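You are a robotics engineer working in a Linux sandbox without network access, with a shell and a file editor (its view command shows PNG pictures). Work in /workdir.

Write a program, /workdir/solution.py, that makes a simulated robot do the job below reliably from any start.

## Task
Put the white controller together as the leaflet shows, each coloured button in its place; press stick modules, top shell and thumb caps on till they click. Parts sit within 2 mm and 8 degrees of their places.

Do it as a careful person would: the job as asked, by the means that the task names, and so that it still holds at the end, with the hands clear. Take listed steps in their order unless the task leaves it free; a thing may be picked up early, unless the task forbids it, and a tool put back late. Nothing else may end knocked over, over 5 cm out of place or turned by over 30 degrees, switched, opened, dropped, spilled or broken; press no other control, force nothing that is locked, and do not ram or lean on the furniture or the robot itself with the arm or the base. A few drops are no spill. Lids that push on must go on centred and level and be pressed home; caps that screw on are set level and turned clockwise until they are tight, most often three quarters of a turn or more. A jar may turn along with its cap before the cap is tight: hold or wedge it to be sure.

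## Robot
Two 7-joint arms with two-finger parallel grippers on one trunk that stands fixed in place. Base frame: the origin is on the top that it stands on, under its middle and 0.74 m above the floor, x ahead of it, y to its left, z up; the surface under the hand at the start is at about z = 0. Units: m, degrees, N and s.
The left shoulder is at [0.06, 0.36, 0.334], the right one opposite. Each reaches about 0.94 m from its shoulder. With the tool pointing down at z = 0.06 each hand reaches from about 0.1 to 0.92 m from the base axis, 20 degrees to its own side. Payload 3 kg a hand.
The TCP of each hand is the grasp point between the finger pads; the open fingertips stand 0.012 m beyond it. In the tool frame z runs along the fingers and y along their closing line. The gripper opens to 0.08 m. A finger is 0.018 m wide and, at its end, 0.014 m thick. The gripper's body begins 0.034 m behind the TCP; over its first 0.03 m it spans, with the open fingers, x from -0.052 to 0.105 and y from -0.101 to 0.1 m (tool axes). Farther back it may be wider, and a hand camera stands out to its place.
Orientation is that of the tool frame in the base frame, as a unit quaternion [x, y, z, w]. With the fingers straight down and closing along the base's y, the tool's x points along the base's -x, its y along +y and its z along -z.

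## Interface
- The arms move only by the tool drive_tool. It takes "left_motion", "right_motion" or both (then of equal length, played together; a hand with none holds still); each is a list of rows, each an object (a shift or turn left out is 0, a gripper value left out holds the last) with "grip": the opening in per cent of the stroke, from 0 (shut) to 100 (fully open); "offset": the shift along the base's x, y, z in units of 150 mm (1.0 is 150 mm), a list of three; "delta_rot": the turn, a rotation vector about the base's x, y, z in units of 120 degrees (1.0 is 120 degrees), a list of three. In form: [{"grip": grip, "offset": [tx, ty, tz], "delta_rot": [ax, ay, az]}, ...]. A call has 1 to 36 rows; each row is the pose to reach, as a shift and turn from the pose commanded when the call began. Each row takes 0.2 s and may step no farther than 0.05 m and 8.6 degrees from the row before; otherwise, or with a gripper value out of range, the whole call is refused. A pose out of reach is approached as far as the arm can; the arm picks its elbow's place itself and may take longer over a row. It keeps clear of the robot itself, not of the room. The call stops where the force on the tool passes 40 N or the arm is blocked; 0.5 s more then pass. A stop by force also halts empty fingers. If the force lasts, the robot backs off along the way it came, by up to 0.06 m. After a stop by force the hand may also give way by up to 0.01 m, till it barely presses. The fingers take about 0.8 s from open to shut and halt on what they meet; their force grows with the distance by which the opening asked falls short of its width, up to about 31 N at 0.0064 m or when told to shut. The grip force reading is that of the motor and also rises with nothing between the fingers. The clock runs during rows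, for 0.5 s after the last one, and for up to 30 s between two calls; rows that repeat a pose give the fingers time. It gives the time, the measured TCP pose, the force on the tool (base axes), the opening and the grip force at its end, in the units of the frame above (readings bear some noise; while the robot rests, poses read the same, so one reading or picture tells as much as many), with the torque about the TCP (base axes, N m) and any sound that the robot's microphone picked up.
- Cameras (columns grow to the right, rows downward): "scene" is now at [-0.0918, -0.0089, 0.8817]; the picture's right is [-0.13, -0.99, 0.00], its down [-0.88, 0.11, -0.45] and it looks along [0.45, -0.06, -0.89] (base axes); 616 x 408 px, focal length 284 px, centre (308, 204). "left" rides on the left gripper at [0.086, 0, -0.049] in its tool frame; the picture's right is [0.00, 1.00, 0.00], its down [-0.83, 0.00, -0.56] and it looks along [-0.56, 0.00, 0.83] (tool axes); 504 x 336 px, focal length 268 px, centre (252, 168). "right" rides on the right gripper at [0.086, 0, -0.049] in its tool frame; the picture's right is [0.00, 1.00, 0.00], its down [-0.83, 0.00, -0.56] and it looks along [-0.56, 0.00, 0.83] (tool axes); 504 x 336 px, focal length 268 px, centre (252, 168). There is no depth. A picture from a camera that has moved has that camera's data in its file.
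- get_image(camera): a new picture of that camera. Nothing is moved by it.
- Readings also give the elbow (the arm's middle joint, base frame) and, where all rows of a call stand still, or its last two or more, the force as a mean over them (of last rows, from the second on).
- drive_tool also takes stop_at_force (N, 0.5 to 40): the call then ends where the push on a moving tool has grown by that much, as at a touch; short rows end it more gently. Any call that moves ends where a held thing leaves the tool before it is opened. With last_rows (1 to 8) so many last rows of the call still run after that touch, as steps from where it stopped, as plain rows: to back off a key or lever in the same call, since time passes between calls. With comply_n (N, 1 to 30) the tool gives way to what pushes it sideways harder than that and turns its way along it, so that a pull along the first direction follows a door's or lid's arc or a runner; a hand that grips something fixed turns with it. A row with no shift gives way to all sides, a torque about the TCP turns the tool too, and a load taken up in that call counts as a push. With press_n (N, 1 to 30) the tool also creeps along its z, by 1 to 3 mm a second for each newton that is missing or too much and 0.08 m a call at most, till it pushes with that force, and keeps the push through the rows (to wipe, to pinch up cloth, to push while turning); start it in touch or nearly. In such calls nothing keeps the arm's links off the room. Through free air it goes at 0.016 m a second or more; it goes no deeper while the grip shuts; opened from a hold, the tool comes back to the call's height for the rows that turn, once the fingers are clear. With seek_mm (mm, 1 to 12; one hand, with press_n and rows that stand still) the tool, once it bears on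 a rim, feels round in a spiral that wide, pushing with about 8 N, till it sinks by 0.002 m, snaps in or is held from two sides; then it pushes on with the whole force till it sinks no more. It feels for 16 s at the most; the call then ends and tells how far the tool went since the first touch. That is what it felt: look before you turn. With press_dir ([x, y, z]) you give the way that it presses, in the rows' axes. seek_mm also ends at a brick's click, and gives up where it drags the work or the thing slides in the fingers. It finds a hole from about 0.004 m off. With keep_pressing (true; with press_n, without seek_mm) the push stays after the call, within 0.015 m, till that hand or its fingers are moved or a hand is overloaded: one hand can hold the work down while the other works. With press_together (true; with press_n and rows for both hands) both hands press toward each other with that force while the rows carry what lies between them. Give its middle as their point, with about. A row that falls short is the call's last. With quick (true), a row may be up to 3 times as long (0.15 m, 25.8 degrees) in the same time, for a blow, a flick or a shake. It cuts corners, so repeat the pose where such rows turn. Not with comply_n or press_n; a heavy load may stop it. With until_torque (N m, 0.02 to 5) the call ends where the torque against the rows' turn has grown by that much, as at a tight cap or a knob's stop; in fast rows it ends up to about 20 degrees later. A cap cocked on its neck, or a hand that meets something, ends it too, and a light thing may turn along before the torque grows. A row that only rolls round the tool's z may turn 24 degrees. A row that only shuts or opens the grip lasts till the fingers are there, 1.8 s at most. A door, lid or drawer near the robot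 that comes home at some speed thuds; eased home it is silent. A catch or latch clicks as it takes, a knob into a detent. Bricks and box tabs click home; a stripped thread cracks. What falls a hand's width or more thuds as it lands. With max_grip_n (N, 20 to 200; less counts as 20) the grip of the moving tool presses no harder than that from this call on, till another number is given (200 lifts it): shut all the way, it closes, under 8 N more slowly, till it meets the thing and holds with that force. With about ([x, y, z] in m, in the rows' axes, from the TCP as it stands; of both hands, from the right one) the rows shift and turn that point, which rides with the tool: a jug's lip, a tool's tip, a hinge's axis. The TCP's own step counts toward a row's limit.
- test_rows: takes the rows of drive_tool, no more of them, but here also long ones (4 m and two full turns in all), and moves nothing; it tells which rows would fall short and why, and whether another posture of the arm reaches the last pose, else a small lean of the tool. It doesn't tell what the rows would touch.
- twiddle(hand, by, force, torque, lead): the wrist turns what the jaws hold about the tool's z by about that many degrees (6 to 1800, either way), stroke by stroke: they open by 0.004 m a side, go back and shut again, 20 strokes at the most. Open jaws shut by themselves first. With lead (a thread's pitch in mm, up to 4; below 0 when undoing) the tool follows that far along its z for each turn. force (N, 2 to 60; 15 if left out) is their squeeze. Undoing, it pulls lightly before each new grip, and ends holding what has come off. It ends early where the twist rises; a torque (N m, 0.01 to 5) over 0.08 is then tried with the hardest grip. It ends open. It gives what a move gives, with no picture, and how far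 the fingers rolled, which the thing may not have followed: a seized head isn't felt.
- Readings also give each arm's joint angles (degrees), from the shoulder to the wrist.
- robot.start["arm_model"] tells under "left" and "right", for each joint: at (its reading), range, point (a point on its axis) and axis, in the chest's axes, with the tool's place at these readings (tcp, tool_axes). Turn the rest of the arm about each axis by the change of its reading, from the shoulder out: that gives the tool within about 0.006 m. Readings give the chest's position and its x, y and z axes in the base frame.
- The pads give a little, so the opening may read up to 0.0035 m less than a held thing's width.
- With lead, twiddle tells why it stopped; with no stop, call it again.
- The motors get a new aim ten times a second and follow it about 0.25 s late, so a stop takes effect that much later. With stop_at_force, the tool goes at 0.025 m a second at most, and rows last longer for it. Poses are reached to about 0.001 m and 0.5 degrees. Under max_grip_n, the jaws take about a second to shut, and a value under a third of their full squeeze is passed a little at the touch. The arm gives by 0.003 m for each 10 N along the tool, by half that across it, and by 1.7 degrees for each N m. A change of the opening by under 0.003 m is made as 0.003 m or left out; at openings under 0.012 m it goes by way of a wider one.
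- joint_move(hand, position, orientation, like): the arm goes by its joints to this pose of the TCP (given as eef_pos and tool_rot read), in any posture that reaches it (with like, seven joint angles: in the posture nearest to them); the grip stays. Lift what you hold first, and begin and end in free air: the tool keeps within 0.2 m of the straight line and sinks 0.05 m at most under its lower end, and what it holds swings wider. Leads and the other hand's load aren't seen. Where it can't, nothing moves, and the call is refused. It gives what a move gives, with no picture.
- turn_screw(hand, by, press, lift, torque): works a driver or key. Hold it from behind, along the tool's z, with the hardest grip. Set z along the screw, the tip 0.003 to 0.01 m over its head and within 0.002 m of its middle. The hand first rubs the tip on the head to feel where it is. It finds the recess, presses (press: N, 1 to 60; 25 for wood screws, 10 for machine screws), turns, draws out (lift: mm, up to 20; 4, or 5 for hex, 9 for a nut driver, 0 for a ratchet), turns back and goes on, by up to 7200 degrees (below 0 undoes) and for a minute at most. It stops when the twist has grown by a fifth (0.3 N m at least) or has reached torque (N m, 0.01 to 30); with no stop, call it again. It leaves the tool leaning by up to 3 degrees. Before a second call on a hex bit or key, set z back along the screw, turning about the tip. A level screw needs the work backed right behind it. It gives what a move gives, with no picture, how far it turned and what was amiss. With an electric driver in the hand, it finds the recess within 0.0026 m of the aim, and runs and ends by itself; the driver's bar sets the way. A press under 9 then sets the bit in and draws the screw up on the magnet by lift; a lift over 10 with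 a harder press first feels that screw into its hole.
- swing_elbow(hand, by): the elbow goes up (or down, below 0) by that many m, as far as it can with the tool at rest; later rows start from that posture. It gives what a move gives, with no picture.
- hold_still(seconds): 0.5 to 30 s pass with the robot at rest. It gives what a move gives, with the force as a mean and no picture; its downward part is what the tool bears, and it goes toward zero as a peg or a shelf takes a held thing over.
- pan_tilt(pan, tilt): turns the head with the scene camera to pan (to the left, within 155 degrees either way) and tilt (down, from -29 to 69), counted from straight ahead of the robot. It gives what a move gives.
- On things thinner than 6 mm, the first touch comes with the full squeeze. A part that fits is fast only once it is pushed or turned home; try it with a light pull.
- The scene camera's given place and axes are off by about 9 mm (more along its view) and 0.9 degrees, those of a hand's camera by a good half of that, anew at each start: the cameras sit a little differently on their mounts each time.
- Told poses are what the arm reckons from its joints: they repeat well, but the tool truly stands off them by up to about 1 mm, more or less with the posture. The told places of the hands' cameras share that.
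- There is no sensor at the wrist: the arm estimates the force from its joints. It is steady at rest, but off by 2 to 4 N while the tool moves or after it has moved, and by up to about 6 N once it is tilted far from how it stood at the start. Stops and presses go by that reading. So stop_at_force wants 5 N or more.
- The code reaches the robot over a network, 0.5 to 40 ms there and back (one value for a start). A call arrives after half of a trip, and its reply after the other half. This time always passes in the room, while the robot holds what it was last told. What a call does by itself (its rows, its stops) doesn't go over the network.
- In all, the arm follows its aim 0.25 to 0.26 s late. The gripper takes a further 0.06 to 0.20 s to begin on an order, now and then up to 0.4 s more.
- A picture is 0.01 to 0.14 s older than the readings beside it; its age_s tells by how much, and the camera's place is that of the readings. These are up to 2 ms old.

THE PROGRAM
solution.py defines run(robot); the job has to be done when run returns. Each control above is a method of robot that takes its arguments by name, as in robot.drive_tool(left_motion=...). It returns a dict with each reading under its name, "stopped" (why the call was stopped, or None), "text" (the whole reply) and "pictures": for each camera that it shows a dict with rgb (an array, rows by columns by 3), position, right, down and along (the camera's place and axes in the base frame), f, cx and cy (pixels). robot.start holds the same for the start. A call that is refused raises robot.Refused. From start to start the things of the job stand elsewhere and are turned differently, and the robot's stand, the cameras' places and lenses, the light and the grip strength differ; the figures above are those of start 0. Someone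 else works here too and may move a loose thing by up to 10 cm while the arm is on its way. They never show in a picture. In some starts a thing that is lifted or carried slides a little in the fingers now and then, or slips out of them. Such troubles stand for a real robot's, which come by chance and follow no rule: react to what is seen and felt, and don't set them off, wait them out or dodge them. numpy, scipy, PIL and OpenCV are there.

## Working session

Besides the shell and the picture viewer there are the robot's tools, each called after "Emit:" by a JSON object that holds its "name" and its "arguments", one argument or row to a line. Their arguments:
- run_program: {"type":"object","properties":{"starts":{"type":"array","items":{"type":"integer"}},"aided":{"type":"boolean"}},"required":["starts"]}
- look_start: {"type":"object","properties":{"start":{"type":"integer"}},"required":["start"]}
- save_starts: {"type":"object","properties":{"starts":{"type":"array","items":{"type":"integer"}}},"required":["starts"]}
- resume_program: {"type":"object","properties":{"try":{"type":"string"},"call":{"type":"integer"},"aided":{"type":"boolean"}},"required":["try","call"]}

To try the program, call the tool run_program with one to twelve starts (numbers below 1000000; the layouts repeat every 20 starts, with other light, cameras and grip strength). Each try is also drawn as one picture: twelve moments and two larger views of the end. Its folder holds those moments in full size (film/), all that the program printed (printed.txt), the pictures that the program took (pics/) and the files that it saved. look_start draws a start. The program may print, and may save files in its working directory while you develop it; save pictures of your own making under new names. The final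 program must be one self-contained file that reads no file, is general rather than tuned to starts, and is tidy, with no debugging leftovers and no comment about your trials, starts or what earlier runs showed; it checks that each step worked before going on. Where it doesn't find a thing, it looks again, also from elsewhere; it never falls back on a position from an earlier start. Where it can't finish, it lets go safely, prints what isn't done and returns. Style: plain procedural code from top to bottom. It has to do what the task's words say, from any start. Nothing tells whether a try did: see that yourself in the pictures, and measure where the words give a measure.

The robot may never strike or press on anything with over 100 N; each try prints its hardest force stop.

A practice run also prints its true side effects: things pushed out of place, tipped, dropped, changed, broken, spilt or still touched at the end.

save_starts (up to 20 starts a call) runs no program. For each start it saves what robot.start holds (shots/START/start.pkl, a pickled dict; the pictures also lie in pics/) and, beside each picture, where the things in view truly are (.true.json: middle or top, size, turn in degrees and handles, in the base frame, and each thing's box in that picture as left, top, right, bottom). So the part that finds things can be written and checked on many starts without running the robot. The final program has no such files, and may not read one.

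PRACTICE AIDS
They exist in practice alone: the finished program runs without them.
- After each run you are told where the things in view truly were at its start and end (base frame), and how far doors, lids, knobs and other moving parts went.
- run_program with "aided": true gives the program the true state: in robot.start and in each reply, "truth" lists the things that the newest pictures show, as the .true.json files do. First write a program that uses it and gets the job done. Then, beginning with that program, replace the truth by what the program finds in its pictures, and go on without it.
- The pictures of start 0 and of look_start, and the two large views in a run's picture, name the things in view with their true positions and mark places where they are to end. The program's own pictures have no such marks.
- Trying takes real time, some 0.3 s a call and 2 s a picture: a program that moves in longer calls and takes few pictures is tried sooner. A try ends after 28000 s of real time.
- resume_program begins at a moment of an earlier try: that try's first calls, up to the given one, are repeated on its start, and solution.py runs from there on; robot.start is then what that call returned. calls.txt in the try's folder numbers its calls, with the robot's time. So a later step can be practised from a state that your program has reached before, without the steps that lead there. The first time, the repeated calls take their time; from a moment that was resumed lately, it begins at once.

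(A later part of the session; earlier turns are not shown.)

```bash
cd /workdir && wc -l src/*.py && ls
```

```text
   29 src/0_head.py
  133 src/a_geom.py
   27 src/b_models.py
   29 src/b_parts.py
  163 src/c_fit.py
  138 src/d_arm.py
  183 src/e_see.py
  205 src/f_plan.py
  340 src/g_act.py
  102 src/h_job.py
 1349 total
ba.py
cal.pkl
cal0.npy
dev.py
ed.py
exp
lg.sh
lib0.py
lib1.py
m1.py
m2.py
m3.py
mk.sh
mount008.npy
mount009.npy
pics
rec.py
runs
shots
solution.py
src
start0
sweep.py
t0.py
t1.py
t2.py
t3.py
t4.py
tmp
tools.py
v.py
```

```bash
cd /workdir && cat src/0_head.py src/a_geom.py src/b_models.py
```

```text
from itertools import permutations, product

import cv2
import numpy as np
from numpy.linalg import inv, norm
from scipy import ndimage
from scipy.optimize import least_squares
from scipy.spatial import cKDTree
from scipy.spatial.transform import Rotation


class Record:
    def __init__(self, **fields):
        self.__dict__.update(fields)


class Stuck(Exception):
    """The job cannot go on."""


VOXEL = 0.4
SIDE = {'left': 1, 'right': -1}
DOWN = np.diag([-1.0, 1.0, -1.0, 1.0])
CAMERA = np.array([[0, -0.8271, -0.5621, 86], [1, 0, 0, 0], [0, -0.5621, 0.8271, -49], [0, 0, 0, 1]])
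TRAY_SIZE, TRAY_MIDDLE = np.array([540.0, 260.0, 8.05]), np.array([0.0, 7.0, 0.0])
LEAFLET_SIZE = (420.0, 302.0)
LEANS = (-32, 51)
state = Record(mount=dict.fromkeys(SIDE, CAMERA), white=dict.fromkeys(SIDE, np.zeros(3)), leaflet=None, things=[],
               seats=[], failed=[], hand=None, load=None, inspected=None, clicks=0)
# ---------------------------------------------------------------- geometry

def frame(position=(0, 0, 0), rotvec=(0, 0, 0)):
    """A 4 x 4 pose from a shift (mm) and a rotation vector (degrees)."""
    pose = np.eye(4)
    pose[:3, :3] = cv2.Rodrigues(np.radians(np.asarray(rotvec, float)))[0]
    pose[:3, 3] = position
    return pose


def flat(x, y, z=0.0, yaw=0.0):
    return frame((x, y, z), (0, 0, yaw))


def apply(pose, points):
    return np.asarray(points, float) @ pose[:3, :3].T + pose[:3, 3]


def rotvec_of(pose):
    return Rotation.from_matrix(pose[:3, :3]).as_rotvec(degrees=True)


def yaw_of(pose):
    return np.degrees(np.arctan2(pose[1, 0] - pose[0, 1], pose[0, 0] + pose[1, 1]))


def tilt_of(pose):
    return np.degrees(np.arccos(np.clip(pose[2, 2], -1, 1)))


def heading(vector):
    return np.degrees(np.arctan2(vector[1], vector[0]))


def wrap(angle, period=360.0):
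    return (angle + period / 2) % period - period / 2


def unit(vectors):
    return vectors / np.maximum(norm(vectors, axis=-1, keepdims=True), 1e-9)


def nudged(pose, change, pivot=(0, 0, 0)):
    """The pose shifted by change[:3] and turned by change[3:6] about one of its own points, in the outer axes."""
    centre = apply(pose, pivot)
    return frame(centre + change[:3], change[3:6]) @ frame(-centre) @ pose


# ---------------------------------------------------------------- shapes of the parts

def rounded(corners):
    """The outline through corners (x, y, radius), listed anticlockwise."""
    corners = np.array(corners, float)
    points = []
    for before, (x, y, radius), after in zip(np.roll(corners, 1, 0), corners, np.roll(corners, -1, 0)):
        into, out = unit(np.array([x, y]) - before[:2]), unit(after[:2] - [x, y])
        bend = wrap(heading(out) - heading(into))
        inward = np.sign(bend) * np.array([-into[1], into[0]])
        centre = [x, y] - into * radius * np.tan(np.radians(abs(bend)) / 2) + inward * radius
        for share in np.linspace(0, 1, int(abs(bend) / 10) + 2 if radius else 1):
            angle = np.radians(heading(-inward) + share * bend)
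            points.append(centre + radius * np.array([np.cos(angle), np.sin(angle)]))
    points = np.array(points)
    return points[norm(points - np.roll(points, 1, 0), axis=1) > 0.02]


def circle(radius, x=0.0, y=0.0):
    angles = np.linspace(0, 2 * np.pi, 40, endpoint=False)
    return np.c_[x + radius * np.cos(angles), y + radius * np.sin(angles)]


def box(width, depth, x=0.0, y=0.0, yaw=0.0, radius=0.0):
    points = rounded([(i * width / 2, j * depth / 2, radius) for i, j in ((1, -1), (1, 1), (-1, 1), (-1, -1))])
    return points @ flat(0, 0, 0, yaw)[:2, :2].T + [x, y]


def cross(reach, half, x=0.0):
    arm = np.array([[reach, -half], [reach, half], [half, half]])
    return np.vstack([arm @ flat(0, 0, 0, yaw)[:2, :2].T for yaw in (0, 90, 180, 270)]) + [x, 4 if x else 0]


def inset(outline, by):
    along = unit(unit(np.roll(outline, -1, 0) - outline) + unit(outline - np.roll(outline, 1, 0)))
    return outline + by * np.c_[-along[:, 1], along[:, 0]]


def ribs(x, y, span, length, low, high, yaw=0.0):
    """The four ribs of a square socket, their middles span apart."""
    return [(box(1.5, length, *apply(flat(x, y, 0, yaw + side), (span / 2, 0, 0))[:2], yaw + side), low, high)
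            for side in (0, 90, 180, 270)]


def edge_samples(solid, spacing):
    """Rows of point, tangent, the normals of the two faces that meet there, and whether they meet sharply."""
    outline, low, high, rise, bevel = (*solid, 0.0, 0.0)[:5]
    sides = unit(np.roll(outline, -1, 0) - outline) @ [[0, -1, 0], [1, 0, 0]]
    up = np.tile([0.0, 0.0, 1.0], (len(outline), 1))
    slopes = unit(sides * rise + up * bevel)
    rims = [(outline, low, sides, -up), (inset(outline, bevel), high, slopes if rise else sides, up)]
    rows = []
    for rim, z, first, second in rims + ([(outline, high - rise, sides, slopes)] if rise else []):
        loop = np.c_[np.vstack([rim, rim[:1]]), np.full(len(rim) + 1, z)]
        lengths = np.r_[0, np.cumsum(norm(np.diff(loop, axis=0), axis=1))]
        for s in np.arange(spacing / 2, lengths[-1], spacing):
            k = np.searchsorted(lengths, s) - 1
            tangent = unit(loop[k + 1] - loop[k])
            rows.append(np.r_[loop[k] + tangent * (s - lengths[k]), tangent, first[k], second[k], first[k] @ second[k] < 0.8])
    for corner, side, before in zip(outline, sides, np.roll(sides, 1, 0)):
        for z in np.arange(low + 0.9, high - rise - 0.5, spacing) if high - low > 2.5 else ():
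            rows.append(np.r_[corner, z, 0, 0, 1, side, before, side @ before < 0.8])
    return np.array(rows)


def build(solids, spacing=1.0):
    """Edge samples and a voxel grid of a part made of prisms: (outline, low, high), and for a bevelled top also
    the bevel's height and width. Clockwise outlines are holes."""
    rows = np.vstack([edge_samples(solid, spacing) for solid in solids])
    least, most = rows[:, :3].min(0), rows[:, :3].max(0)
    grid = np.zeros(((most - least + 2) / VOXEL).astype(int)[::-1], np.uint8)
    for solid in solids:
        outline, low, high, rise, bevel = (*solid, 0.0, 0.0)[:5]
        filled = cv2.contourArea(outline.astype(np.float32), True) > 0
        for z, layer in zip(least[2] - 1 + VOXEL * np.arange(len(grid)), grid):
            if low - VOXEL / 2 <= z <= high + VOXEL / 2:
                cut = inset(outline, np.interp(z, [high - rise, high], [0, bevel])) if rise else outline
                cv2.fillPoly(layer, [np.round((cut - least[:2] + 1) / VOXEL * 16).astype(np.int32)], int(filled), shift=4)
    grid = ndimage.binary_erosion(grid)
    inside = np.argwhere(grid)
    inside = np.random.default_rng(0).choice(inside, 80)[:, ::-1] * VOXEL + least - 1
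    sparse = rows[np.unique(np.round(rows[:, :3] / 2), axis=0, return_index=True)[1], :3]
    return Record(points=rows[:, :3], tangents=rows[:, 3:6], first=rows[:, 6:9], second=rows[:, 9:12],
                           sharp=rows[:, 12] > 0, grid=grid, corner=least - 1, inside=inside, sparse=sparse,
                           middle=(least + most) / 2, size=most - least, radius=norm((most - least)[:2]) / 2)
def make_shapes():
    half = [(35.6, -29, 8), (45.0, -77.3, 18.95), (82.3, -70.0, 18.95), (70, -6.5, 20), (70, 29, 17)]
    outline = rounded(half + [(-x, y, radius) for x, y, radius in half[::-1]])
    lower = [(outline, 0, 12.6), (inset(outline, 2.4)[::-1], 2.9, 12.6)]
    for x in (-58.5, 58.5):
        lower += [(circle(12.6, x, -48), 2.9, 8.5), (circle(10.5, x, -48)[::-1], 2.9, 8.5, 0.8, 0.7)]
    lower += [(circle(3.5, x, y), 2.9, 13.7) for x, y in ((-54, 9), (54, 9), (-31.8, -18), (31.8, -18))]
    lower += [(circle(3.9, x, 20), 2.9, 13.7) for x in (-30, 24)] + [(circle(1.5, x, 20), 13.7, 19.5) for x in (-30, 24)]
    lower += [(box(32, 1.4, 0, y), 2.9, 6.2) for y in (-19.3, 13.3)] + [(box(1.4, 21, x, -3), 2.9, 6.2) for x in (-24.6, 24.6)]
    lower += [(box(14, 2, 0, -25.3), 9.3, 16.6)] + [(box(12, 2, x, 25.2), 9.3, 16.6) for x in (-44, 44)] + [(box(2, 12, x, 3), 9.3, 16.6) for x in (-66.1, 66.1)]
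    top = [(outline, 0, 18.3), (cross(12.8, 4.7, -42)[::-1], 15.7, 18.3)] + [(circle(7.9, x, -13)[::-1], 15.7, 18.3) for x in (-15, 15)]
    top += [(circle(5.5, x, y)[::-1], 15.7, 18.3) for x, y in ((29.5, 4), (54.5, 4), (42, 16.5), (42, -8.5))]
    board = [(box(126.3, 46.3, 0, 0.22, radius=10), 1.3, 3.6)] + [(circle(2.1, x, 20)[::-1], 1.3, 3.6) for x in (-30, 24)]
    board += ribs(-42, 4, 24.6, 15, 3.6, 6.1) + ribs(-15, -13, 18.3, 11, 3.6, 5.6) + ribs(15, -13, 18.3, 11, 3.6, 5.6) + ribs(42, 4, 35.4, 14, 3.6, 6.1, 45)
    board += [(box(11, 11, -3, 11), 3.6, 4.2), (box(9, 6, -3, 20), 3.6, 4.6), (box(60, 20), 0, 1.3)]
    weight = circle(8.4)[np.r_[-11:12]] + 0.0
    weight[[0, -1], 0] = -2.0
    motor = [(circle(10), 0, 18, 0.7, 0.7), (circle(10.02), 10.5, 14.2), (weight, 19, 23.5)]
    module = [(box(16, 16), 0, 11.5), (box(9, 16.1), 3, 10), (box(16.1, 9), 3, 10), (box(12, 12), 11.5, 12), (circle(3.4), 12, 15.5), (circle(2.0), 15.5, 22)]
    pad = [(box(32.7, 32.7, yaw=45, radius=7.4), 0, 2)]
    for x, y in ((12.5, 0), (0, 12.5), (-12.5, 0), (0, -12.5)):
        pad += [(circle(7.2, x, y), 2, 6.3), (circle(5.0, x, y)[::-1], 2, 6.3, 0.8, 0.7)]
    return {'lower shell': build(lower, 2.0), 'top shell': build(top, 2.0), 'board': build(board, 1.5),
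            'battery': build([(box(46, 30, radius=0.5), 0, 8)]), 'motor': build(motor), 'module': build(module, 0.7),
            'direction pad': build([(box(22.2, 22.2, radius=1.5), 0, 2.5), (cross(12, 4), 2.5, 18.5)]), 'button pad': build(pad),
            'button': build([(circle(4.5), 0, 17, 2.0, 1.0)], 0.7),
            'cap': build([(circle(6), 0, 10), (circle(9.5), 10, 14.4, 1.5, 1.4)], 0.7)}
```

```bash
cd /workdir && cat src/b_parts.py src/c_fit.py
```

```text
def make_kinds():
    """The kinds of part. colours: see colours_of; period: the turn that leaves the part alike; tilts: those at which
    it can rest; grips: direction and width; patch: half width, foot and top of the face that the fingers press on;
    tips and offsets: where the fingertips may be when it is put in; entry: the height from which it engages."""
    shapes, all_round = make_shapes(), range(0, 360, 15)

    def kind(name, colours, period, tilts=(0,), grips=(), patch=None, tips=(), offsets=(0,), entry=0.0, clicks=False):
        return Record(name=name, shape=shapes['button' if name.endswith(' button') else name], period=period,
                      colours=np.reshape(colours, (-1, 3)), tilts=tilts, grips=grips, patch=patch, tips=tips,
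                      offsets=offsets, entry=entry, clicks=clicks)

    def square(width, depth=None):
        return [(0, width), (90, depth or width), (180, width), (270, depth or width)]

    hues = {'teal': (-0.65, -0.72, 0), 'yellow': (-0.45, 0.25, -1.24), 'purple': (-0.55, 0.31, 0.63), 'orange': (-0.6, 0.61, -0.7)}
    kinds = [
        kind('lower shell', (-0.9, 0, 0), 360),
        kind('top shell', (0.3, 0.04, -0.07), 360, (0,), [(90, 58), (270, 58)], (6, 0, 18), (6,), (0, 14, -14), 8, True),
        kind('board', (-0.6, -0.6, -0.34), 360, (0,), [(90, 46.3), (270, 46.3)], (6, 1.3, 3.6), (0.9,), (20, -20, 26, -26), 6.5),
        kind('battery', (-0.3, -0.4, 0.42), 180, (0,), square(46, 30), (15, 0, 8), (4,), (0, 4, -4), 3.5),
        kind('motor', [(-0.25, 0.2, -0.45), (-0.2, 0.15, -0.25), (-0.1, 0.15, -0.1)], 360, (0, 90),
             [(turn, 20) for turn in all_round], (0, 0, 18), (11,), (0, 3, -3), 6),
        kind('module', [(-0.05, 0.01, -0.08), (-0.1, -0.12, -0.15)], 90, (0, 90), square(16), (8, 0, 11.5), (3.5, 6), (0, 3, -3), 3, True),
        kind('direction pad', (-0.8, 0.02, 0), 90, (0, 90, 180), square(24), (4, 2.5, 18.5), (6, 10), (0, 3, -3), 3),
        kind('button pad', (0.15, 0.02, -0.07), 90, (0, 180), square(39.4), (0, 0, 6.3), (3,), (0, 3, -3), 3),
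        kind('cap', (-1.25, 0.03, -0.02), 15, (0, 71, 180), [(turn, 19) for turn in all_round], (0, 9, 13), (6, 8.5), (0, 2, -2), 7, True)]
    kinds += [kind(hue + ' button', colour, 15, (0, 90, 180), [(turn, 9) for turn in all_round], (0, 0, 15), (7, 10),
                   (0, 3.5, -3.5), 5) for hue, colour in hues.items()]
    return {kind.name: kind for kind in kinds}
# ---------------------------------------------------------------- fitting shapes to pictures

def project(view, points):
    """Pixels of points given in the camera's frame."""
    return points[..., :2] / np.maximum(points[..., 2:], 1.0) * view.focal + view.centre


def camera_of(view):
    return view.told @ state.mount[view.camera]


def lookup(image, pixels, border=cv2.BORDER_REPLICATE):
    pixels = np.asarray(pixels, np.float32)
    if pixels.ndim == 2:
        return lookup(image, pixels[:, None], border)[:, 0]
    return cv2.remap(image, pixels, None, cv2.INTER_LINEAR, borderMode=border)


def hidden(shape, points, eye, reach=24.0):
    """Which of the points the shape hides from the eye; all in the shape's frame."""
    steps = np.r_[np.arange(0.8, 5, 0.6), np.arange(5, 24, 1.0), np.arange(24, reach, 1.8)]
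    rays = points[:, None] + unit(eye - points)[:, None] * steps[:, None]
    cells = np.clip(np.round((rays - shape.corner) / VOXEL).astype(int), 0, np.array(shape.grid.shape[::-1]) - 1)
    return shape.grid[cells[..., 2], cells[..., 1], cells[..., 0]].any(1)


def visible_edges(shape, to_camera, view, blockers=(), count=2000):
    """Indices, pixels and picture normals of the edge samples in sight; blockers are (shape, pose in the camera)."""
    eye = inv(to_camera)[:3, 3]
    rays = eye - shape.points
    first, second = (shape.first * rays).sum(1) > 0, (shape.second * rays).sum(1) > 0
    index = np.flatnonzero((first != second) | (shape.sharp & first))
    index = index[::len(index) // (2 * count) + 1]
    index = index[~hidden(shape, shape.points[index], eye)]
    for other, pose in blockers:
        index = index[~hidden(other, apply(inv(pose) @ to_camera, shape.points[index]), inv(pose)[:3, 3], 130.0)]
    if not len(index):
        return index, np.zeros((0, 2)), np.zeros((0, 2))
    points = apply(to_camera, shape.points[index])
    pixels = project(view, points)
    along = project(view, points + 0.5 * shape.tangents[index] @ to_camera[:3, :3].T) - pixels
    keep = (lookup(view.free, pixels, cv2.BORDER_CONSTANT) > 0.99) & (points[:, 2] > 20)
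    keep &= norm(along, axis=1) > 0.15 * view.focal / points[:, 2]
    return index[keep], pixels[keep], unit(along[keep])[:, ::-1] * [1, -1]


def find_edges(view, pixels, normals, reach):
    """For each pixel, how far along its normal the likeliest edge lies, and how clear it is (0 to 1)."""
    steps = np.arange(-reach - 1, reach + 1.01, 0.5)
    spots = pixels[:, None] + normals[:, None] * steps[:, None]
    along = normals[:, None, ::-1] * [1, -1]
    profile = sum(lookup(view.tones, spots + shift * along) for shift in (-1, 0, 1)) / 3
    slope = norm(profile[:, 2:] - profile[:, :-2], axis=2)
    before, here, after = slope[:, :-2], slope[:, 1:-1], slope[:, 2:]
    steps = steps[2:-2]
    clear = here ** 2 / (here ** 2 + view.noise ** 2) * ((here >= before) & (here > after))
    best = np.argmax(clear * np.sqrt(here) * np.exp(-(steps / reach) ** 2 * 1.5), 1)
    pick = np.arange(len(pixels)), best
    fraction = (before[pick] - after[pick]) / np.minimum(before[pick] - 2 * here[pick] + after[pick], -1e-6) / 4
    return steps[best] + np.clip(fraction, -0.25, 0.25), clear[pick]


def fit_edges(shape, views, placed, spread, reaches=(5, 3, 2, 2, 1.5), blockers=None, start=None):
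    """The parameters that lay the shape's edges on those in the views, and the share of edges matched.
    placed(parameters, view) is the shape's pose in that camera; spread is how far each parameter is likely to go."""
    spread = np.asarray(spread, float)
    values = np.zeros(len(spread)) if start is None else np.array(start, float)
    loose = np.flatnonzero(spread > 0)
    for reach in reaches:
        slopes, offsets, clears = [], [], []
        for view in views:
            pose = placed(values, view)
            index, pixels, normals = visible_edges(shape, pose, view, blockers(view) if blockers else ())
            if len(index) < 5:
                continue
            offset, clear = find_edges(view, pixels, normals, reach)
            moved = [project(view, apply(placed(values + 0.01 * np.eye(len(spread))[k], view), shape.points[index]))
                     for k in loose]
            slopes.append(np.stack([((m - pixels) * normals).sum(1) / 0.01 for m in moved], 1))
            offsets.append(offset)
            clears.append(clear)
        if not slopes:
            return values, 0.0
        slopes, offsets, clears = np.vstack(slopes), np.concatenate(offsets), np.concatenate(clears)
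        step = np.zeros(len(loose))
        for scale in (1.0, 0.6, 0.4, 0.3):
            weights = clears / (1 + ((offsets - slopes @ step) / (scale * reach)) ** 2) ** 2
            normal = slopes.T @ (slopes * weights[:, None]) + np.diag(spread[loose] ** -2)
            step = np.linalg.solve(normal, slopes.T @ (weights * offsets) - values[loose] / spread[loose] ** 2)
        values[loose] += step
    return values, float(np.mean(clears ** 3 * np.exp(-((offsets - slopes @ step) / 0.9) ** 2)))


def fit_pose(shape, views, pose, spread, reaches=(5, 3, 2, 2, 1.5), others=()):
    """The pose refined within the spread (three shifts, three turns, base axes), and the share of edges matched.
    The other things may hide parts of it."""
    def placed(values, view):
        return inv(camera_of(view)) @ nudged(pose, values, shape.middle)

    def blockers(view):
        return [(other.kind.shape, inv(camera_of(view)) @ (view.told @ other.held if other is state.load else other.pose))
                for other in others]

    values, match = fit_edges(shape, views, placed, spread, reaches, blockers)
    return nudged(pose, values, shape.middle), match


def edge_field(view, blur):
    """The picture's edges as doubled-angle unit vectors, blurred by so many pixels."""
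    if blur not in view.fields:
        gy, gx = np.gradient(view.tones, axis=(0, 1))
        power = (gx ** 2 + gy ** 2).sum(2)
        around = cv2.GaussianBlur(power, (0, 0), 2.0)
        weight = view.free / (0.5 * power + 0.5 * around + view.noise ** 2)
        field = np.dstack([(gx ** 2 - gy ** 2).sum(2) * weight, (2 * gx * gy).sum(2) * weight])
        view.fields[blur] = cv2.GaussianBlur(field, (0, 0), blur)
    return view.fields[blur]


def scan(shape, views, poses, radius, step=1.0, count=120):
    """Slide each pose over the table within the radius; gives (score, pose) of each one's best place, best first."""
    line = np.arange(-int(radius / step), int(radius / step) + 1) * step
    shifts = np.array([(x, y) for x in line for y in line if np.hypot(x, y) <= radius], np.float32)
    found = []
    for pose in poses:
        scores = np.zeros(len(shifts))
        for view in views:
            to_camera = inv(camera_of(view))
            index, pixels, normals = visible_edges(shape, to_camera @ pose, view, count=count)
            if len(index) < 5:
                continue
            points = apply(to_camera @ pose, shape.points[index]).astype(np.float32)
            moved = project(view, points + (shifts @ to_camera[:3, :2].T.astype(np.float32))[:, None])
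            blur = max(0.5, round(step * view.focal / points[:, 2].mean()) * 0.5)
            doubled = np.c_[normals[:, 0] ** 2 - normals[:, 1] ** 2, 2 * normals[:, 0] * normals[:, 1]]
            seen = lookup(edge_field(view, blur), moved, cv2.BORDER_CONSTANT)
            scores += seen.reshape(len(shifts), -1) @ doubled.ravel().astype(np.float32) / len(index) / len(views)
        found.append((scores.max(), flat(*shifts[scores.argmax()]) @ pose))
    return sorted(found, key=lambda item: -item[0])


def fit_mount(hand, shape, views, pose):
    """Find how the hand's camera sits from views of one part; gives the part's pose and the share of edges matched."""
    def placed(values, view):
        return inv(view.told @ CAMERA @ frame(values[6:9], values[9:])) @ nudged(pose, values, shape.middle)

    def misses(values):
        offsets = [project(view, apply(placed(values, view), marks)) - seen for view, seen in zip(views, targets)]
        return np.r_[np.ravel(offsets), values / spread]

    marks, values = shape.points[::60], np.zeros(12)
    spread = np.array([8, 8, 6, 0.2, 0.2, 3, 4, 4, 6, 0.7, 0.7, 0.7])
    state.mount[hand] = CAMERA
    for radius, heights in ((18, (-9, -6, -3, 0, 3, 6, 9)), (4, (-2, 0, 2))):
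        guess, targets = nudged(pose, values, shape.middle), []
        for view in views:
            tries = [nudged(guess, [0, 0, z, 0, 0, yaw], shape.middle) for z in heights for yaw in (-1.5, 0, 1.5)]
            single = fit_pose(shape, [view], scan(shape, [view], tries, radius)[0][1], [2, 2, 2, 0.2, 0.2, 1], (3, 2, 1.5))[0]
            targets.append(project(view, apply(inv(camera_of(view)) @ single, marks)))
        start = least_squares(misses, values, loss='cauchy').x
        values, match = fit_edges(shape, views, placed, spread, (3, 2, 2, 1.5), start=start)
        state.mount[hand] = CAMERA @ frame(values[6:9], values[9:])
    return nudged(pose, values, shape.middle), match
```

```bash
cd /workdir && cat src/d_arm.py src/e_see.py
```

```text
# ---------------------------------------------------------------- moving the arms

def tool_at(position, yaw, lean=0.0):
    """A tool pose with the fingers down. At yaw 0 the camera is on the robot's side; lean raises the camera."""
    return frame(position, (0, 0, yaw)) @ frame(rotvec=(0, lean, 0)) @ DOWN


def tool_pose(hand):
    pose = frame(1000 * np.array(state.reading[hand + '_eef_pos']))
    pose[:3, :3] = Rotation.from_quat(state.reading[hand + '_tool_rot']).as_matrix()
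    return pose


def shoulder(hand):
    return np.array([60.0, 360.0 * SIDE[hand], 334.0])


def easy_yaw(hand, position):
    """The yaw at which the wrist is in the middle of its range."""
    return heading(position - shoulder(hand)) - 45 * SIDE[hand]


def joints_for(hand, tool):
    """The wrist's place and the angles of joints 1 and 4 to 7 at this pose, with the elbow up."""
    angles = np.radians(np.arange(-209, 120, 3.0))[:, None]
    axis = tool[:3, 2]
    outward = -np.cos(angles) * tool[:3, 0] - SIDE[hand] * np.sin(angles) * tool[:3, 1]
    wrist = tool[:3, 3] - 207 * axis - 88 * outward
    span = wrist - shoulder(hand)
    length, radial = norm(span, axis=1), unit(span * [1, 1, 0])
    at_wrist = np.arccos(np.clip((392.8 ** 2 + length ** 2 - 326.6 ** 2) / (2 * 392.8 * length), -1, 1))
    slope = (np.arccos(span[:, 2] / length) + at_wrist + np.radians(12.1))[:, None]
    forearm = np.sin(slope) * radial + np.cos(slope) * [0, 0, 1]
    hinge = np.cross(outward, axis)
    twist = np.degrees(np.arccos(np.clip((hinge * np.cross([0, 0, 1], radial)).sum(1), -1, 1)))
    k = np.argmin(600 * abs((hinge * forearm).sum(1)) + twist)
    bend = 206.8 - np.degrees(np.arccos(np.clip((392.8 ** 2 + 326.6 ** 2 - length[k] ** 2) / (2 * 392.8 * 326.6), -1, 1)))
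    fold = np.degrees(np.arctan2(forearm[k] @ outward[k], forearm[k] @ axis))
    return wrist[k], np.array([heading(span[k]), bend, twist[k], fold, np.degrees(angles[k, 0])])


def tool_numbers(hand, pose):
    """Position, lean (as a rotation vector, after the yaw) and yaw, the yaw counted the way the wrist can turn."""
    axis = np.cross([0, 0, -1.0], pose[:3, 2])
    lean = unit(axis) * np.degrees(np.arctan2(norm(axis), -pose[2, 2]))
    middle = easy_yaw(hand, pose[:3, 3])
    yaw = middle + wrap(yaw_of(frame(rotvec=-lean) @ pose @ DOWN) - middle)
    return np.r_[pose[:3, 3], apply(flat(0, 0, 0, -yaw), lean), yaw]


def way_between(hand, start, goal, step=45.0):
    first = tool_numbers(hand, start)
    change = tool_numbers(hand, goal) - first
    rows = int(np.ceil(max(norm(change[:3]) / step, norm(change[3:]) / 7.5, 0.1)))
    stations = first + np.outer(np.arange(1, rows + 1) / rows, change)
    return [flat(*numbers[:3], numbers[6]) @ frame(rotvec=numbers[3:6]) @ DOWN for numbers in stations]


def rows_for(hand, poses, grip=None):
    aim = state.aim[hand]
    rows = [{'offset': list((pose[:3, 3] - aim[:3, 3]) / 150), 'delta_rot': list(rotvec_of(pose @ inv(aim)) / 120)}
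            for pose in poses]
    return [dict(row, grip=float(np.clip(grip / 0.8, 0, 100))) for row in rows] if grip is not None else rows


def drive(hand, poses, grip=None, **options):
    """Play the poses, with the jaws going to grip (mm). True if the tool got to the last one."""
    for start in range(0, len(poses), 22):
        part = poses[start:start + 22]
        state.reading = state.robot.drive_tool(**{hand + '_motion': rows_for(hand, part, grip)}, **options)
        state.aim[hand] = part[-1]
        state.clicks += 'snap' in (state.reading.get('heard') or '')
        say(hand, 'drive %s' % (options or ''), part[-1])  #dev
        miss = inv(part[-1]) @ tool_pose(hand)
        if state.reading['stopped'] or norm(miss[:3, 3]) > 5 or norm(rotvec_of(miss)) > 3:
            state.aim[hand] = tool_pose(hand)
            return False
    return True


def move(hand, *goals, grip=None, step=45.0, rest=0, **options):
    poses = [state.aim[hand]]
    for goal in goals:
        poses += way_between(hand, poses[-1], goal, step)
    return drive(hand, poses[1:] + poses[-1:] * rest, grip, **options)


def shift(hand, x=0.0, y=0.0, z=0.0, **options):
    return move(hand, frame((x, y, z)) @ state.aim[hand], **options)


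def opening(hand):
    return 1000 * state.reading[hand + '_finger_gap']


def hand_blocks(gap):
    """The hand as blocks (least corner, most corner) in the tool's frame; the first six are the fingers."""
    half = gap / 2
    finger = [((-9, half, -7), (9, half + 14, 12)), ((-10, half + 4, -18), (10, half + 21, -7)),
              ((-10.5, half + 4, -45), (10.5, half + 27, -18))]
    body = [((-22, -101, -110), (22, 101, -34)), ((-52, -18, -80), (-22, 18, -44)), ((-55, -55, -260), (55, 55, -110)),
            ((22, -16, -85), (78, 16, -36)), ((78, -22, -95), (105, 22, -55))]
    return np.array(finger + [((x0, -y1, z0), (x1, -y0, z1)) for (x0, y0, z0), (x1, y1, z1) in finger] + body)


def corners_of(blocks):
    return blocks[..., list(product((0, 1), repeat=3)), [0, 1, 2]].reshape(-1, 3)


def make_view(picture, camera):
    """A picture made ready for fitting. A hand camera's place is reckoned from the tool's reading."""
    told = frame(1000 * np.array(picture['position']))
    told[:3, :3] = Rotation.from_matrix(np.array([picture['right'], picture['down'], picture['along']]).T).as_matrix()
    tones = cv2.GaussianBlur(np.sqrt(picture['rgb'].astype(np.float32) + 4), (0, 0), 0.7)
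    grain = np.median(norm(tones[1:-1, 2:] - tones[1:-1, :-2], axis=2)) / 2
    view = Record(camera=camera, told=told, focal=picture['f'], rgb=picture['rgb'], tones=tones, fields={},
                           centre=np.array([picture['cx'], picture['cy']]) - 0.5, noise=2.5 * grain + 0.03)
    covered = np.pad(np.zeros(np.subtract(tones.shape[:2], 2), np.uint8), 1, constant_values=1)
    if camera in SIDE:
        view.told = told @ inv(CAMERA)
        view.told[:3, 3] = tool_pose(camera)[:3, 3]
        for block in hand_blocks(opening(camera))[:6]:
            pixels = project(view, apply(inv(state.mount[camera]), corners_of(block)))
            cv2.fillConvexPoly(covered, cv2.convexHull(pixels.round().astype(np.int32)), 1)
    view.free = 1.0 - cv2.dilate(covered, np.ones((5, 5), np.uint8)).astype(np.float32)
    return view


def photo(camera):
    return make_view(state.robot.get_image(camera=camera)['pictures'][camera], camera)


def viewing_pose(target, yaw, lean, distance, lowest=50.0):
    """The tool pose whose camera has the target in the middle of its picture."""
    pose = tool_at((0, 0, 0), yaw, lean)
    sight, lens = (pose @ CAMERA)[:3, 2:].T
    position = np.asarray(target, float) - lens - sight * distance
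    return frame(position + sight * max(lowest - position[2], 0) / sight[2]) @ pose
# ---------------------------------------------------------------- finding things

def floor_at(points):
    """The height of the tray or the table under each point."""
    local = apply(inv(state.base), points) - TRAY_MIDDLE
    return state.base[2, 3] - TRAY_SIZE[2] * (np.abs(local[..., :2]) > TRAY_SIZE[:2] / 2).any(-1)


def pixels_of(view, points):
    return project(view, apply(inv(camera_of(view)), points))


def colours_of(view, points, blur=0.7):
    """Log lightness, log red to green and log blue to green at the points, against the tray's; and which are in sight."""
    if ('colour', blur) not in view.fields:
        logs = np.log(cv2.GaussianBlur(view.rgb.astype(np.float32), (0, 0), blur) + 6)
        view.fields['colour', blur] = logs @ np.float32([[1 / 3, 1, 0], [1 / 3, -1, -1], [1 / 3, 0, 1]])
    pixels = pixels_of(view, points)
    seen = lookup(view.free, pixels, cv2.BORDER_CONSTANT) > 0.99
    return lookup(view.fields['colour', blur], pixels) - state.white[view.camera], seen


def balance_white(views):
    points = apply(state.base, [(u, v, 0) for u in range(-250, 251, 10) for v in range(-110, 121, 10)])
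    samples = [colours[seen] for colours, seen in (colours_of(view, points) for view in views)]
    state.white[views[0].camera] = state.white[views[0].camera] + np.median(np.vstack(samples), 0)


def likeness(kind, colours):
    misses = [norm((colours - colour) / ([0.4, 0.06, 0.06] + norm(colour[1:]) * np.array([0, 0.17, 0.17])), axis=-1)
              for colour in kind.colours]
    return 1 / (1 + 0.25 * np.min(misses, 0) ** 2) ** 2


def colour_match(kind, views, pose):
    samples = np.vstack([colours[seen] for colours, seen in (colours_of(view, apply(pose, kind.shape.inside)) for view in views)])
    return likeness(kind, samples.mean(0)) if len(samples) > 20 else 0.0


def behind_leaflet(view, points):
    """Which of the points show against the leaflet or are hidden by it."""
    if state.leaflet is None:
        return np.zeros(points.shape[:-1], bool)
    eye, local = apply(inv(state.leaflet), camera_of(view)[:3, 3]), apply(inv(state.leaflet), points)
    share = eye[2] / np.maximum(eye[2] - local[..., 2], 1e-6)
    crossing = eye + (local - eye) * share[..., None]
    return (abs(crossing[..., 0]) < LEAFLET_SIZE[0] / 2) & (crossing[..., 1] > 8) & (crossing[..., 1] < LEAFLET_SIZE[1])


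def table_cells():
    """Points a little above the floor, 2 mm apart, in rows along the tray."""
    u, v = np.meshgrid(np.arange(-480, 560, 2.0), np.arange(-260, 320, 2.0))
    points = apply(state.base, np.dstack([u, v, 0 * u]))
    points[..., 2] = floor_at(points) + 9
    return points


def contrast_map(views, window, kind=None):
    """How much each cell stands out from the floor around it (in the kind's colour, if one is given)."""
    points = table_cells()
    total, weight = 0, 1e-3
    for view in views:
        colours, seen = colours_of(view, points, 1.0)
        seen &= ~behind_leaflet(view, points)
        coded = np.full(colours.shape, 128, np.uint8)
        for cells in (seen & (points[..., 2] == level) for level in np.unique(points[seen, 2])):
            coded[cells] = np.clip((colours[cells] - np.median(colours[cells], 0)) * 80 + 128.5, 0, 255)
        contrast = norm((coded - cv2.medianBlur(coded, window // 4 * 2 + 1).astype(float)) / 80 * [1, 3, 3], axis=2)
        share = seen * unit(camera_of(view)[:3, 3] - points)[..., 2] ** 4
        total = total + share * contrast ** 2 / (contrast ** 2 + 0.25 ** 2) * (likeness(kind, colours) if kind else 1)
        weight = weight + share
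    lines = [cv2.morphologyEx(total / weight, cv2.MORPH_OPEN, np.ones(size)) for size in ((1, window // 2), (window // 2, 1))]
    return total / weight - np.maximum(*lines)


def likely_spots(kind, views, contrast, known):
    """The places where a blob of this kind's size and colour stands out, best first, away from the known things."""
    points, contrast = table_cells(), contrast.copy()
    for thing in known:
        cells = np.zeros(contrast.shape, np.uint8)
        for cell in (apply(thing.pose, thing.kind.shape.sparse) - points[0, 0]) @ state.base[:3, :2] / 2:
            cv2.circle(cells, cell.round().astype(int).tolist(), 5 if thing.kind.name == 'lower shell' else 2, 1, -1)
        contrast[ndimage.binary_fill_holes(cells)] = 0
    scale = 1 + np.sqrt(kind.shape.size[0] * kind.shape.size[1]) / 6
    blobs = cv2.GaussianBlur(contrast, (0, 0), scale) - cv2.GaussianBlur(contrast, (0, 0), 2 * scale)
    peaks = (blobs == ndimage.maximum_filter(blobs, int(2 * scale))) & (blobs > 0.025)
    ranks = [blob * colour_match(kind, views, frame(spot - kind.shape.middle)) for spot, blob in zip(points[peaks], blobs[peaks])]
    return [points[peaks][k] for k in np.argsort(ranks)[::-1] if ranks[k] > 0.004]


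def resting_poses(kind, spot):
    """The ways in which such a part can rest at the spot: on the tray, on the table or across the tray's edge."""
    shape, step = kind.shape, min(20, 340 / kind.shape.size.max())
    around = spot + np.c_[circle(shape.radius + 6), np.zeros(40)]
    floors = floor_at(around)
    turns = [(flat(0, 0, 0, yaw) @ frame(rotvec=(0, tilt, 0)) @ flat(0, 0, 0, roll), floor)
             for tilt in kind.tilts for yaw in np.arange(0, 360 if tilt % 180 else kind.period, step)
             for roll in range(0, kind.period if tilt % 180 else 1, 90) for floor in np.unique(floors)]
    if np.ptp(floors) and kind.name not in ('lower shell', 'top shell'):
        uphill = unit((around - spot).T @ (floors - floors.mean()))
        turns += [(frame(rotvec=np.cross(uphill, [0, 0, angle])) @ turn, floor) for turn, floor in turns
                  if floor == floors.min() and tilt_of(turn) < 1 for angle in np.array([200, 400, 600]) / shape.size[:2].min()
                  if angle < 40]
    return [flat(*spot[:2], floor) @ frame(-apply(turn, shape.middle) * [1, 1, 0] - [0, 0, apply(turn, shape.sparse)[:, 2].min()]) @ turn
            for turn, floor in turns]


def match_at(kind, views, spot, radius, step=1.5, hints=()):
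    """The best fit of such a part near the spot, as a thing with a score from 0 to 1."""
    views = [view for view in views if colours_of(view, spot[None])[1][0]]
    found, tried = [Record(kind=kind, pose=flat(*spot), score=0.0)], []
    for _, pose in scan(kind.shape, views, [*hints, *resting_poses(kind, spot)], radius, step) if views else ():
        if len(tried) < 5 and all(pose[:3, 2] @ other[:3, 2] < 0.95 or abs(pose[2, 3] - other[2, 3]) > 4 for other in tried):
            tried.append(pose)
            tilt = 0.3 if tilt_of(pose) % 180 < 1 else 4
            pose, match = fit_pose(kind.shape, views, pose, [3, 3, 0.3 + tilt / 4, tilt, tilt, 5], (3, 2, 1.5))
            floor = floor_at(apply(pose, kind.shape.middle))
            if tilt_of(pose) < 5 and abs(pose[2, 3] - floor) < 2:
                pose = flat(*pose[:2, 3], floor, yaw_of(pose))
            score = match * colour_match(kind, views, pose) ** 0.5 * (0.85 if tilt_of(pose) > 135 else 1)
            found.append(Record(kind=kind, pose=pose, score=score))
    state.tries = found  #dev
    return max(found, key=lambda thing: thing.score)


def middle_of(thing):
    return apply(thing.pose, thing.kind.shape.middle)


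def find_leaflet(views):
    """The leaflet's pose: x along its foot, y up the sheet, z out of its face."""
    width, height = LEAFLET_SIZE
    panels = [(x, y, 100.8, 88) for x in (-151.2, -50.4, 50.4, 151.2) for y in (141, 228.5)]
    panels += [(x, 52, 201.6, 90) for x in (-100.8, 100.8)]
    sheet = build([(box(width, height, 0, height / 2), -1, 0)] + [(box(w, h, x, y), 0, 0.1) for x, y, w, h in panels], 6.0)
    guess = state.base @ flat(0, 180, -TRAY_SIZE[2])
    tries = [guess @ flat(0, 0, 0, yaw) @ frame(rotvec=(62, 0, 0)) for yaw in range(-12, 13, 3)]
    return fit_pose(sheet, views, scan(sheet, views, tries, 120, 4, 300)[0][1], [5, 5, 0.3, 0.1, 0.3, 1])


def overlap(first, second):
    reach = sum(np.sort(thing.kind.shape.size)[1] for thing in (first, second)) / 2
    return norm((middle_of(first) - middle_of(second))[:2]) < 0.65 * reach


def find_parts(views, kinds, known):
    """The parts of these kinds (one entry for each part wanted) that the views show beside the known things."""
    candidates, contrast = [], contrast_map(views, 70)
    for kind in sorted({kind.name: kind for kind in kinds}.values(), key=lambda kind: -kind.shape.radius):
        large, sure = kind.shape.radius > 40, [thing for thing in candidates if thing.score > 0.5]
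        for spot in likely_spots(kind, views, contrast_map(views, 400, kind) if large else contrast, known + sure)[:2 if large else 24]:
            thing = match_at(kind, views, spot, *((40, 3) if large else (min(5 + 0.9 * kind.shape.radius, 20), 1.5)))
            candidates.append(thing)
            if thing.score > 0.5 and not any(overlap(thing, other) for other in sure):
                sure.append(thing)
            if sum(other.kind is kind for other in sure) >= kinds.count(kind):
                break
    found = []
    state.candidates = candidates  #dev
    for thing in sorted(candidates, key=lambda thing: -thing.score):
        wanted = sum(other.kind is thing.kind for other in found) < kinds.count(thing.kind)
        if wanted and thing.score > 0.25 and not any(overlap(thing, other) for other in known + found):
            found.append(thing)
    return found


def read_buttons(views):
    """The kinds of button that the leaflet's view from above shows left, top, right and bottom, or None."""
    kinds = [kind for name, kind in state.kinds.items() if name.endswith(' button')]
    hues = unit(np.array([kind.colours[0, 1:] for kind in kinds]))
    dots = np.array([(-8.6, 0, 0), (0, 8.6, 0), (8.6, 0, 0), (0, -8.6, 0)]) + (129.5, 64.5, 0)
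    shifts = np.array([(x, y, 0) for x in range(-12, 13) for y in range(-12, 13)])
    readings = []
    for view in views:
        colours, seen = colours_of(view, apply(state.leaflet, shifts[:, None] + dots))
        for order in permutations(range(4)):
            alike = np.exp(8 * ((unit(colours[..., 1:]) * hues[list(order)]).sum(2) - 1))
            strength = norm(colours[..., 1:], axis=2) * alike * seen
            readings.append(((strength.min(1) + strength.mean(1) / 2).max(), order))
    (best, order), *others = sorted(readings, reverse=True)
    log('dots', best, order, max(score for score, other in others if other != order))  #dev
    clear = best > 0.3 and all(score < 0.85 * best for score, other in others if other != order)
    return [kinds[k] for k in order] if clear else None
```

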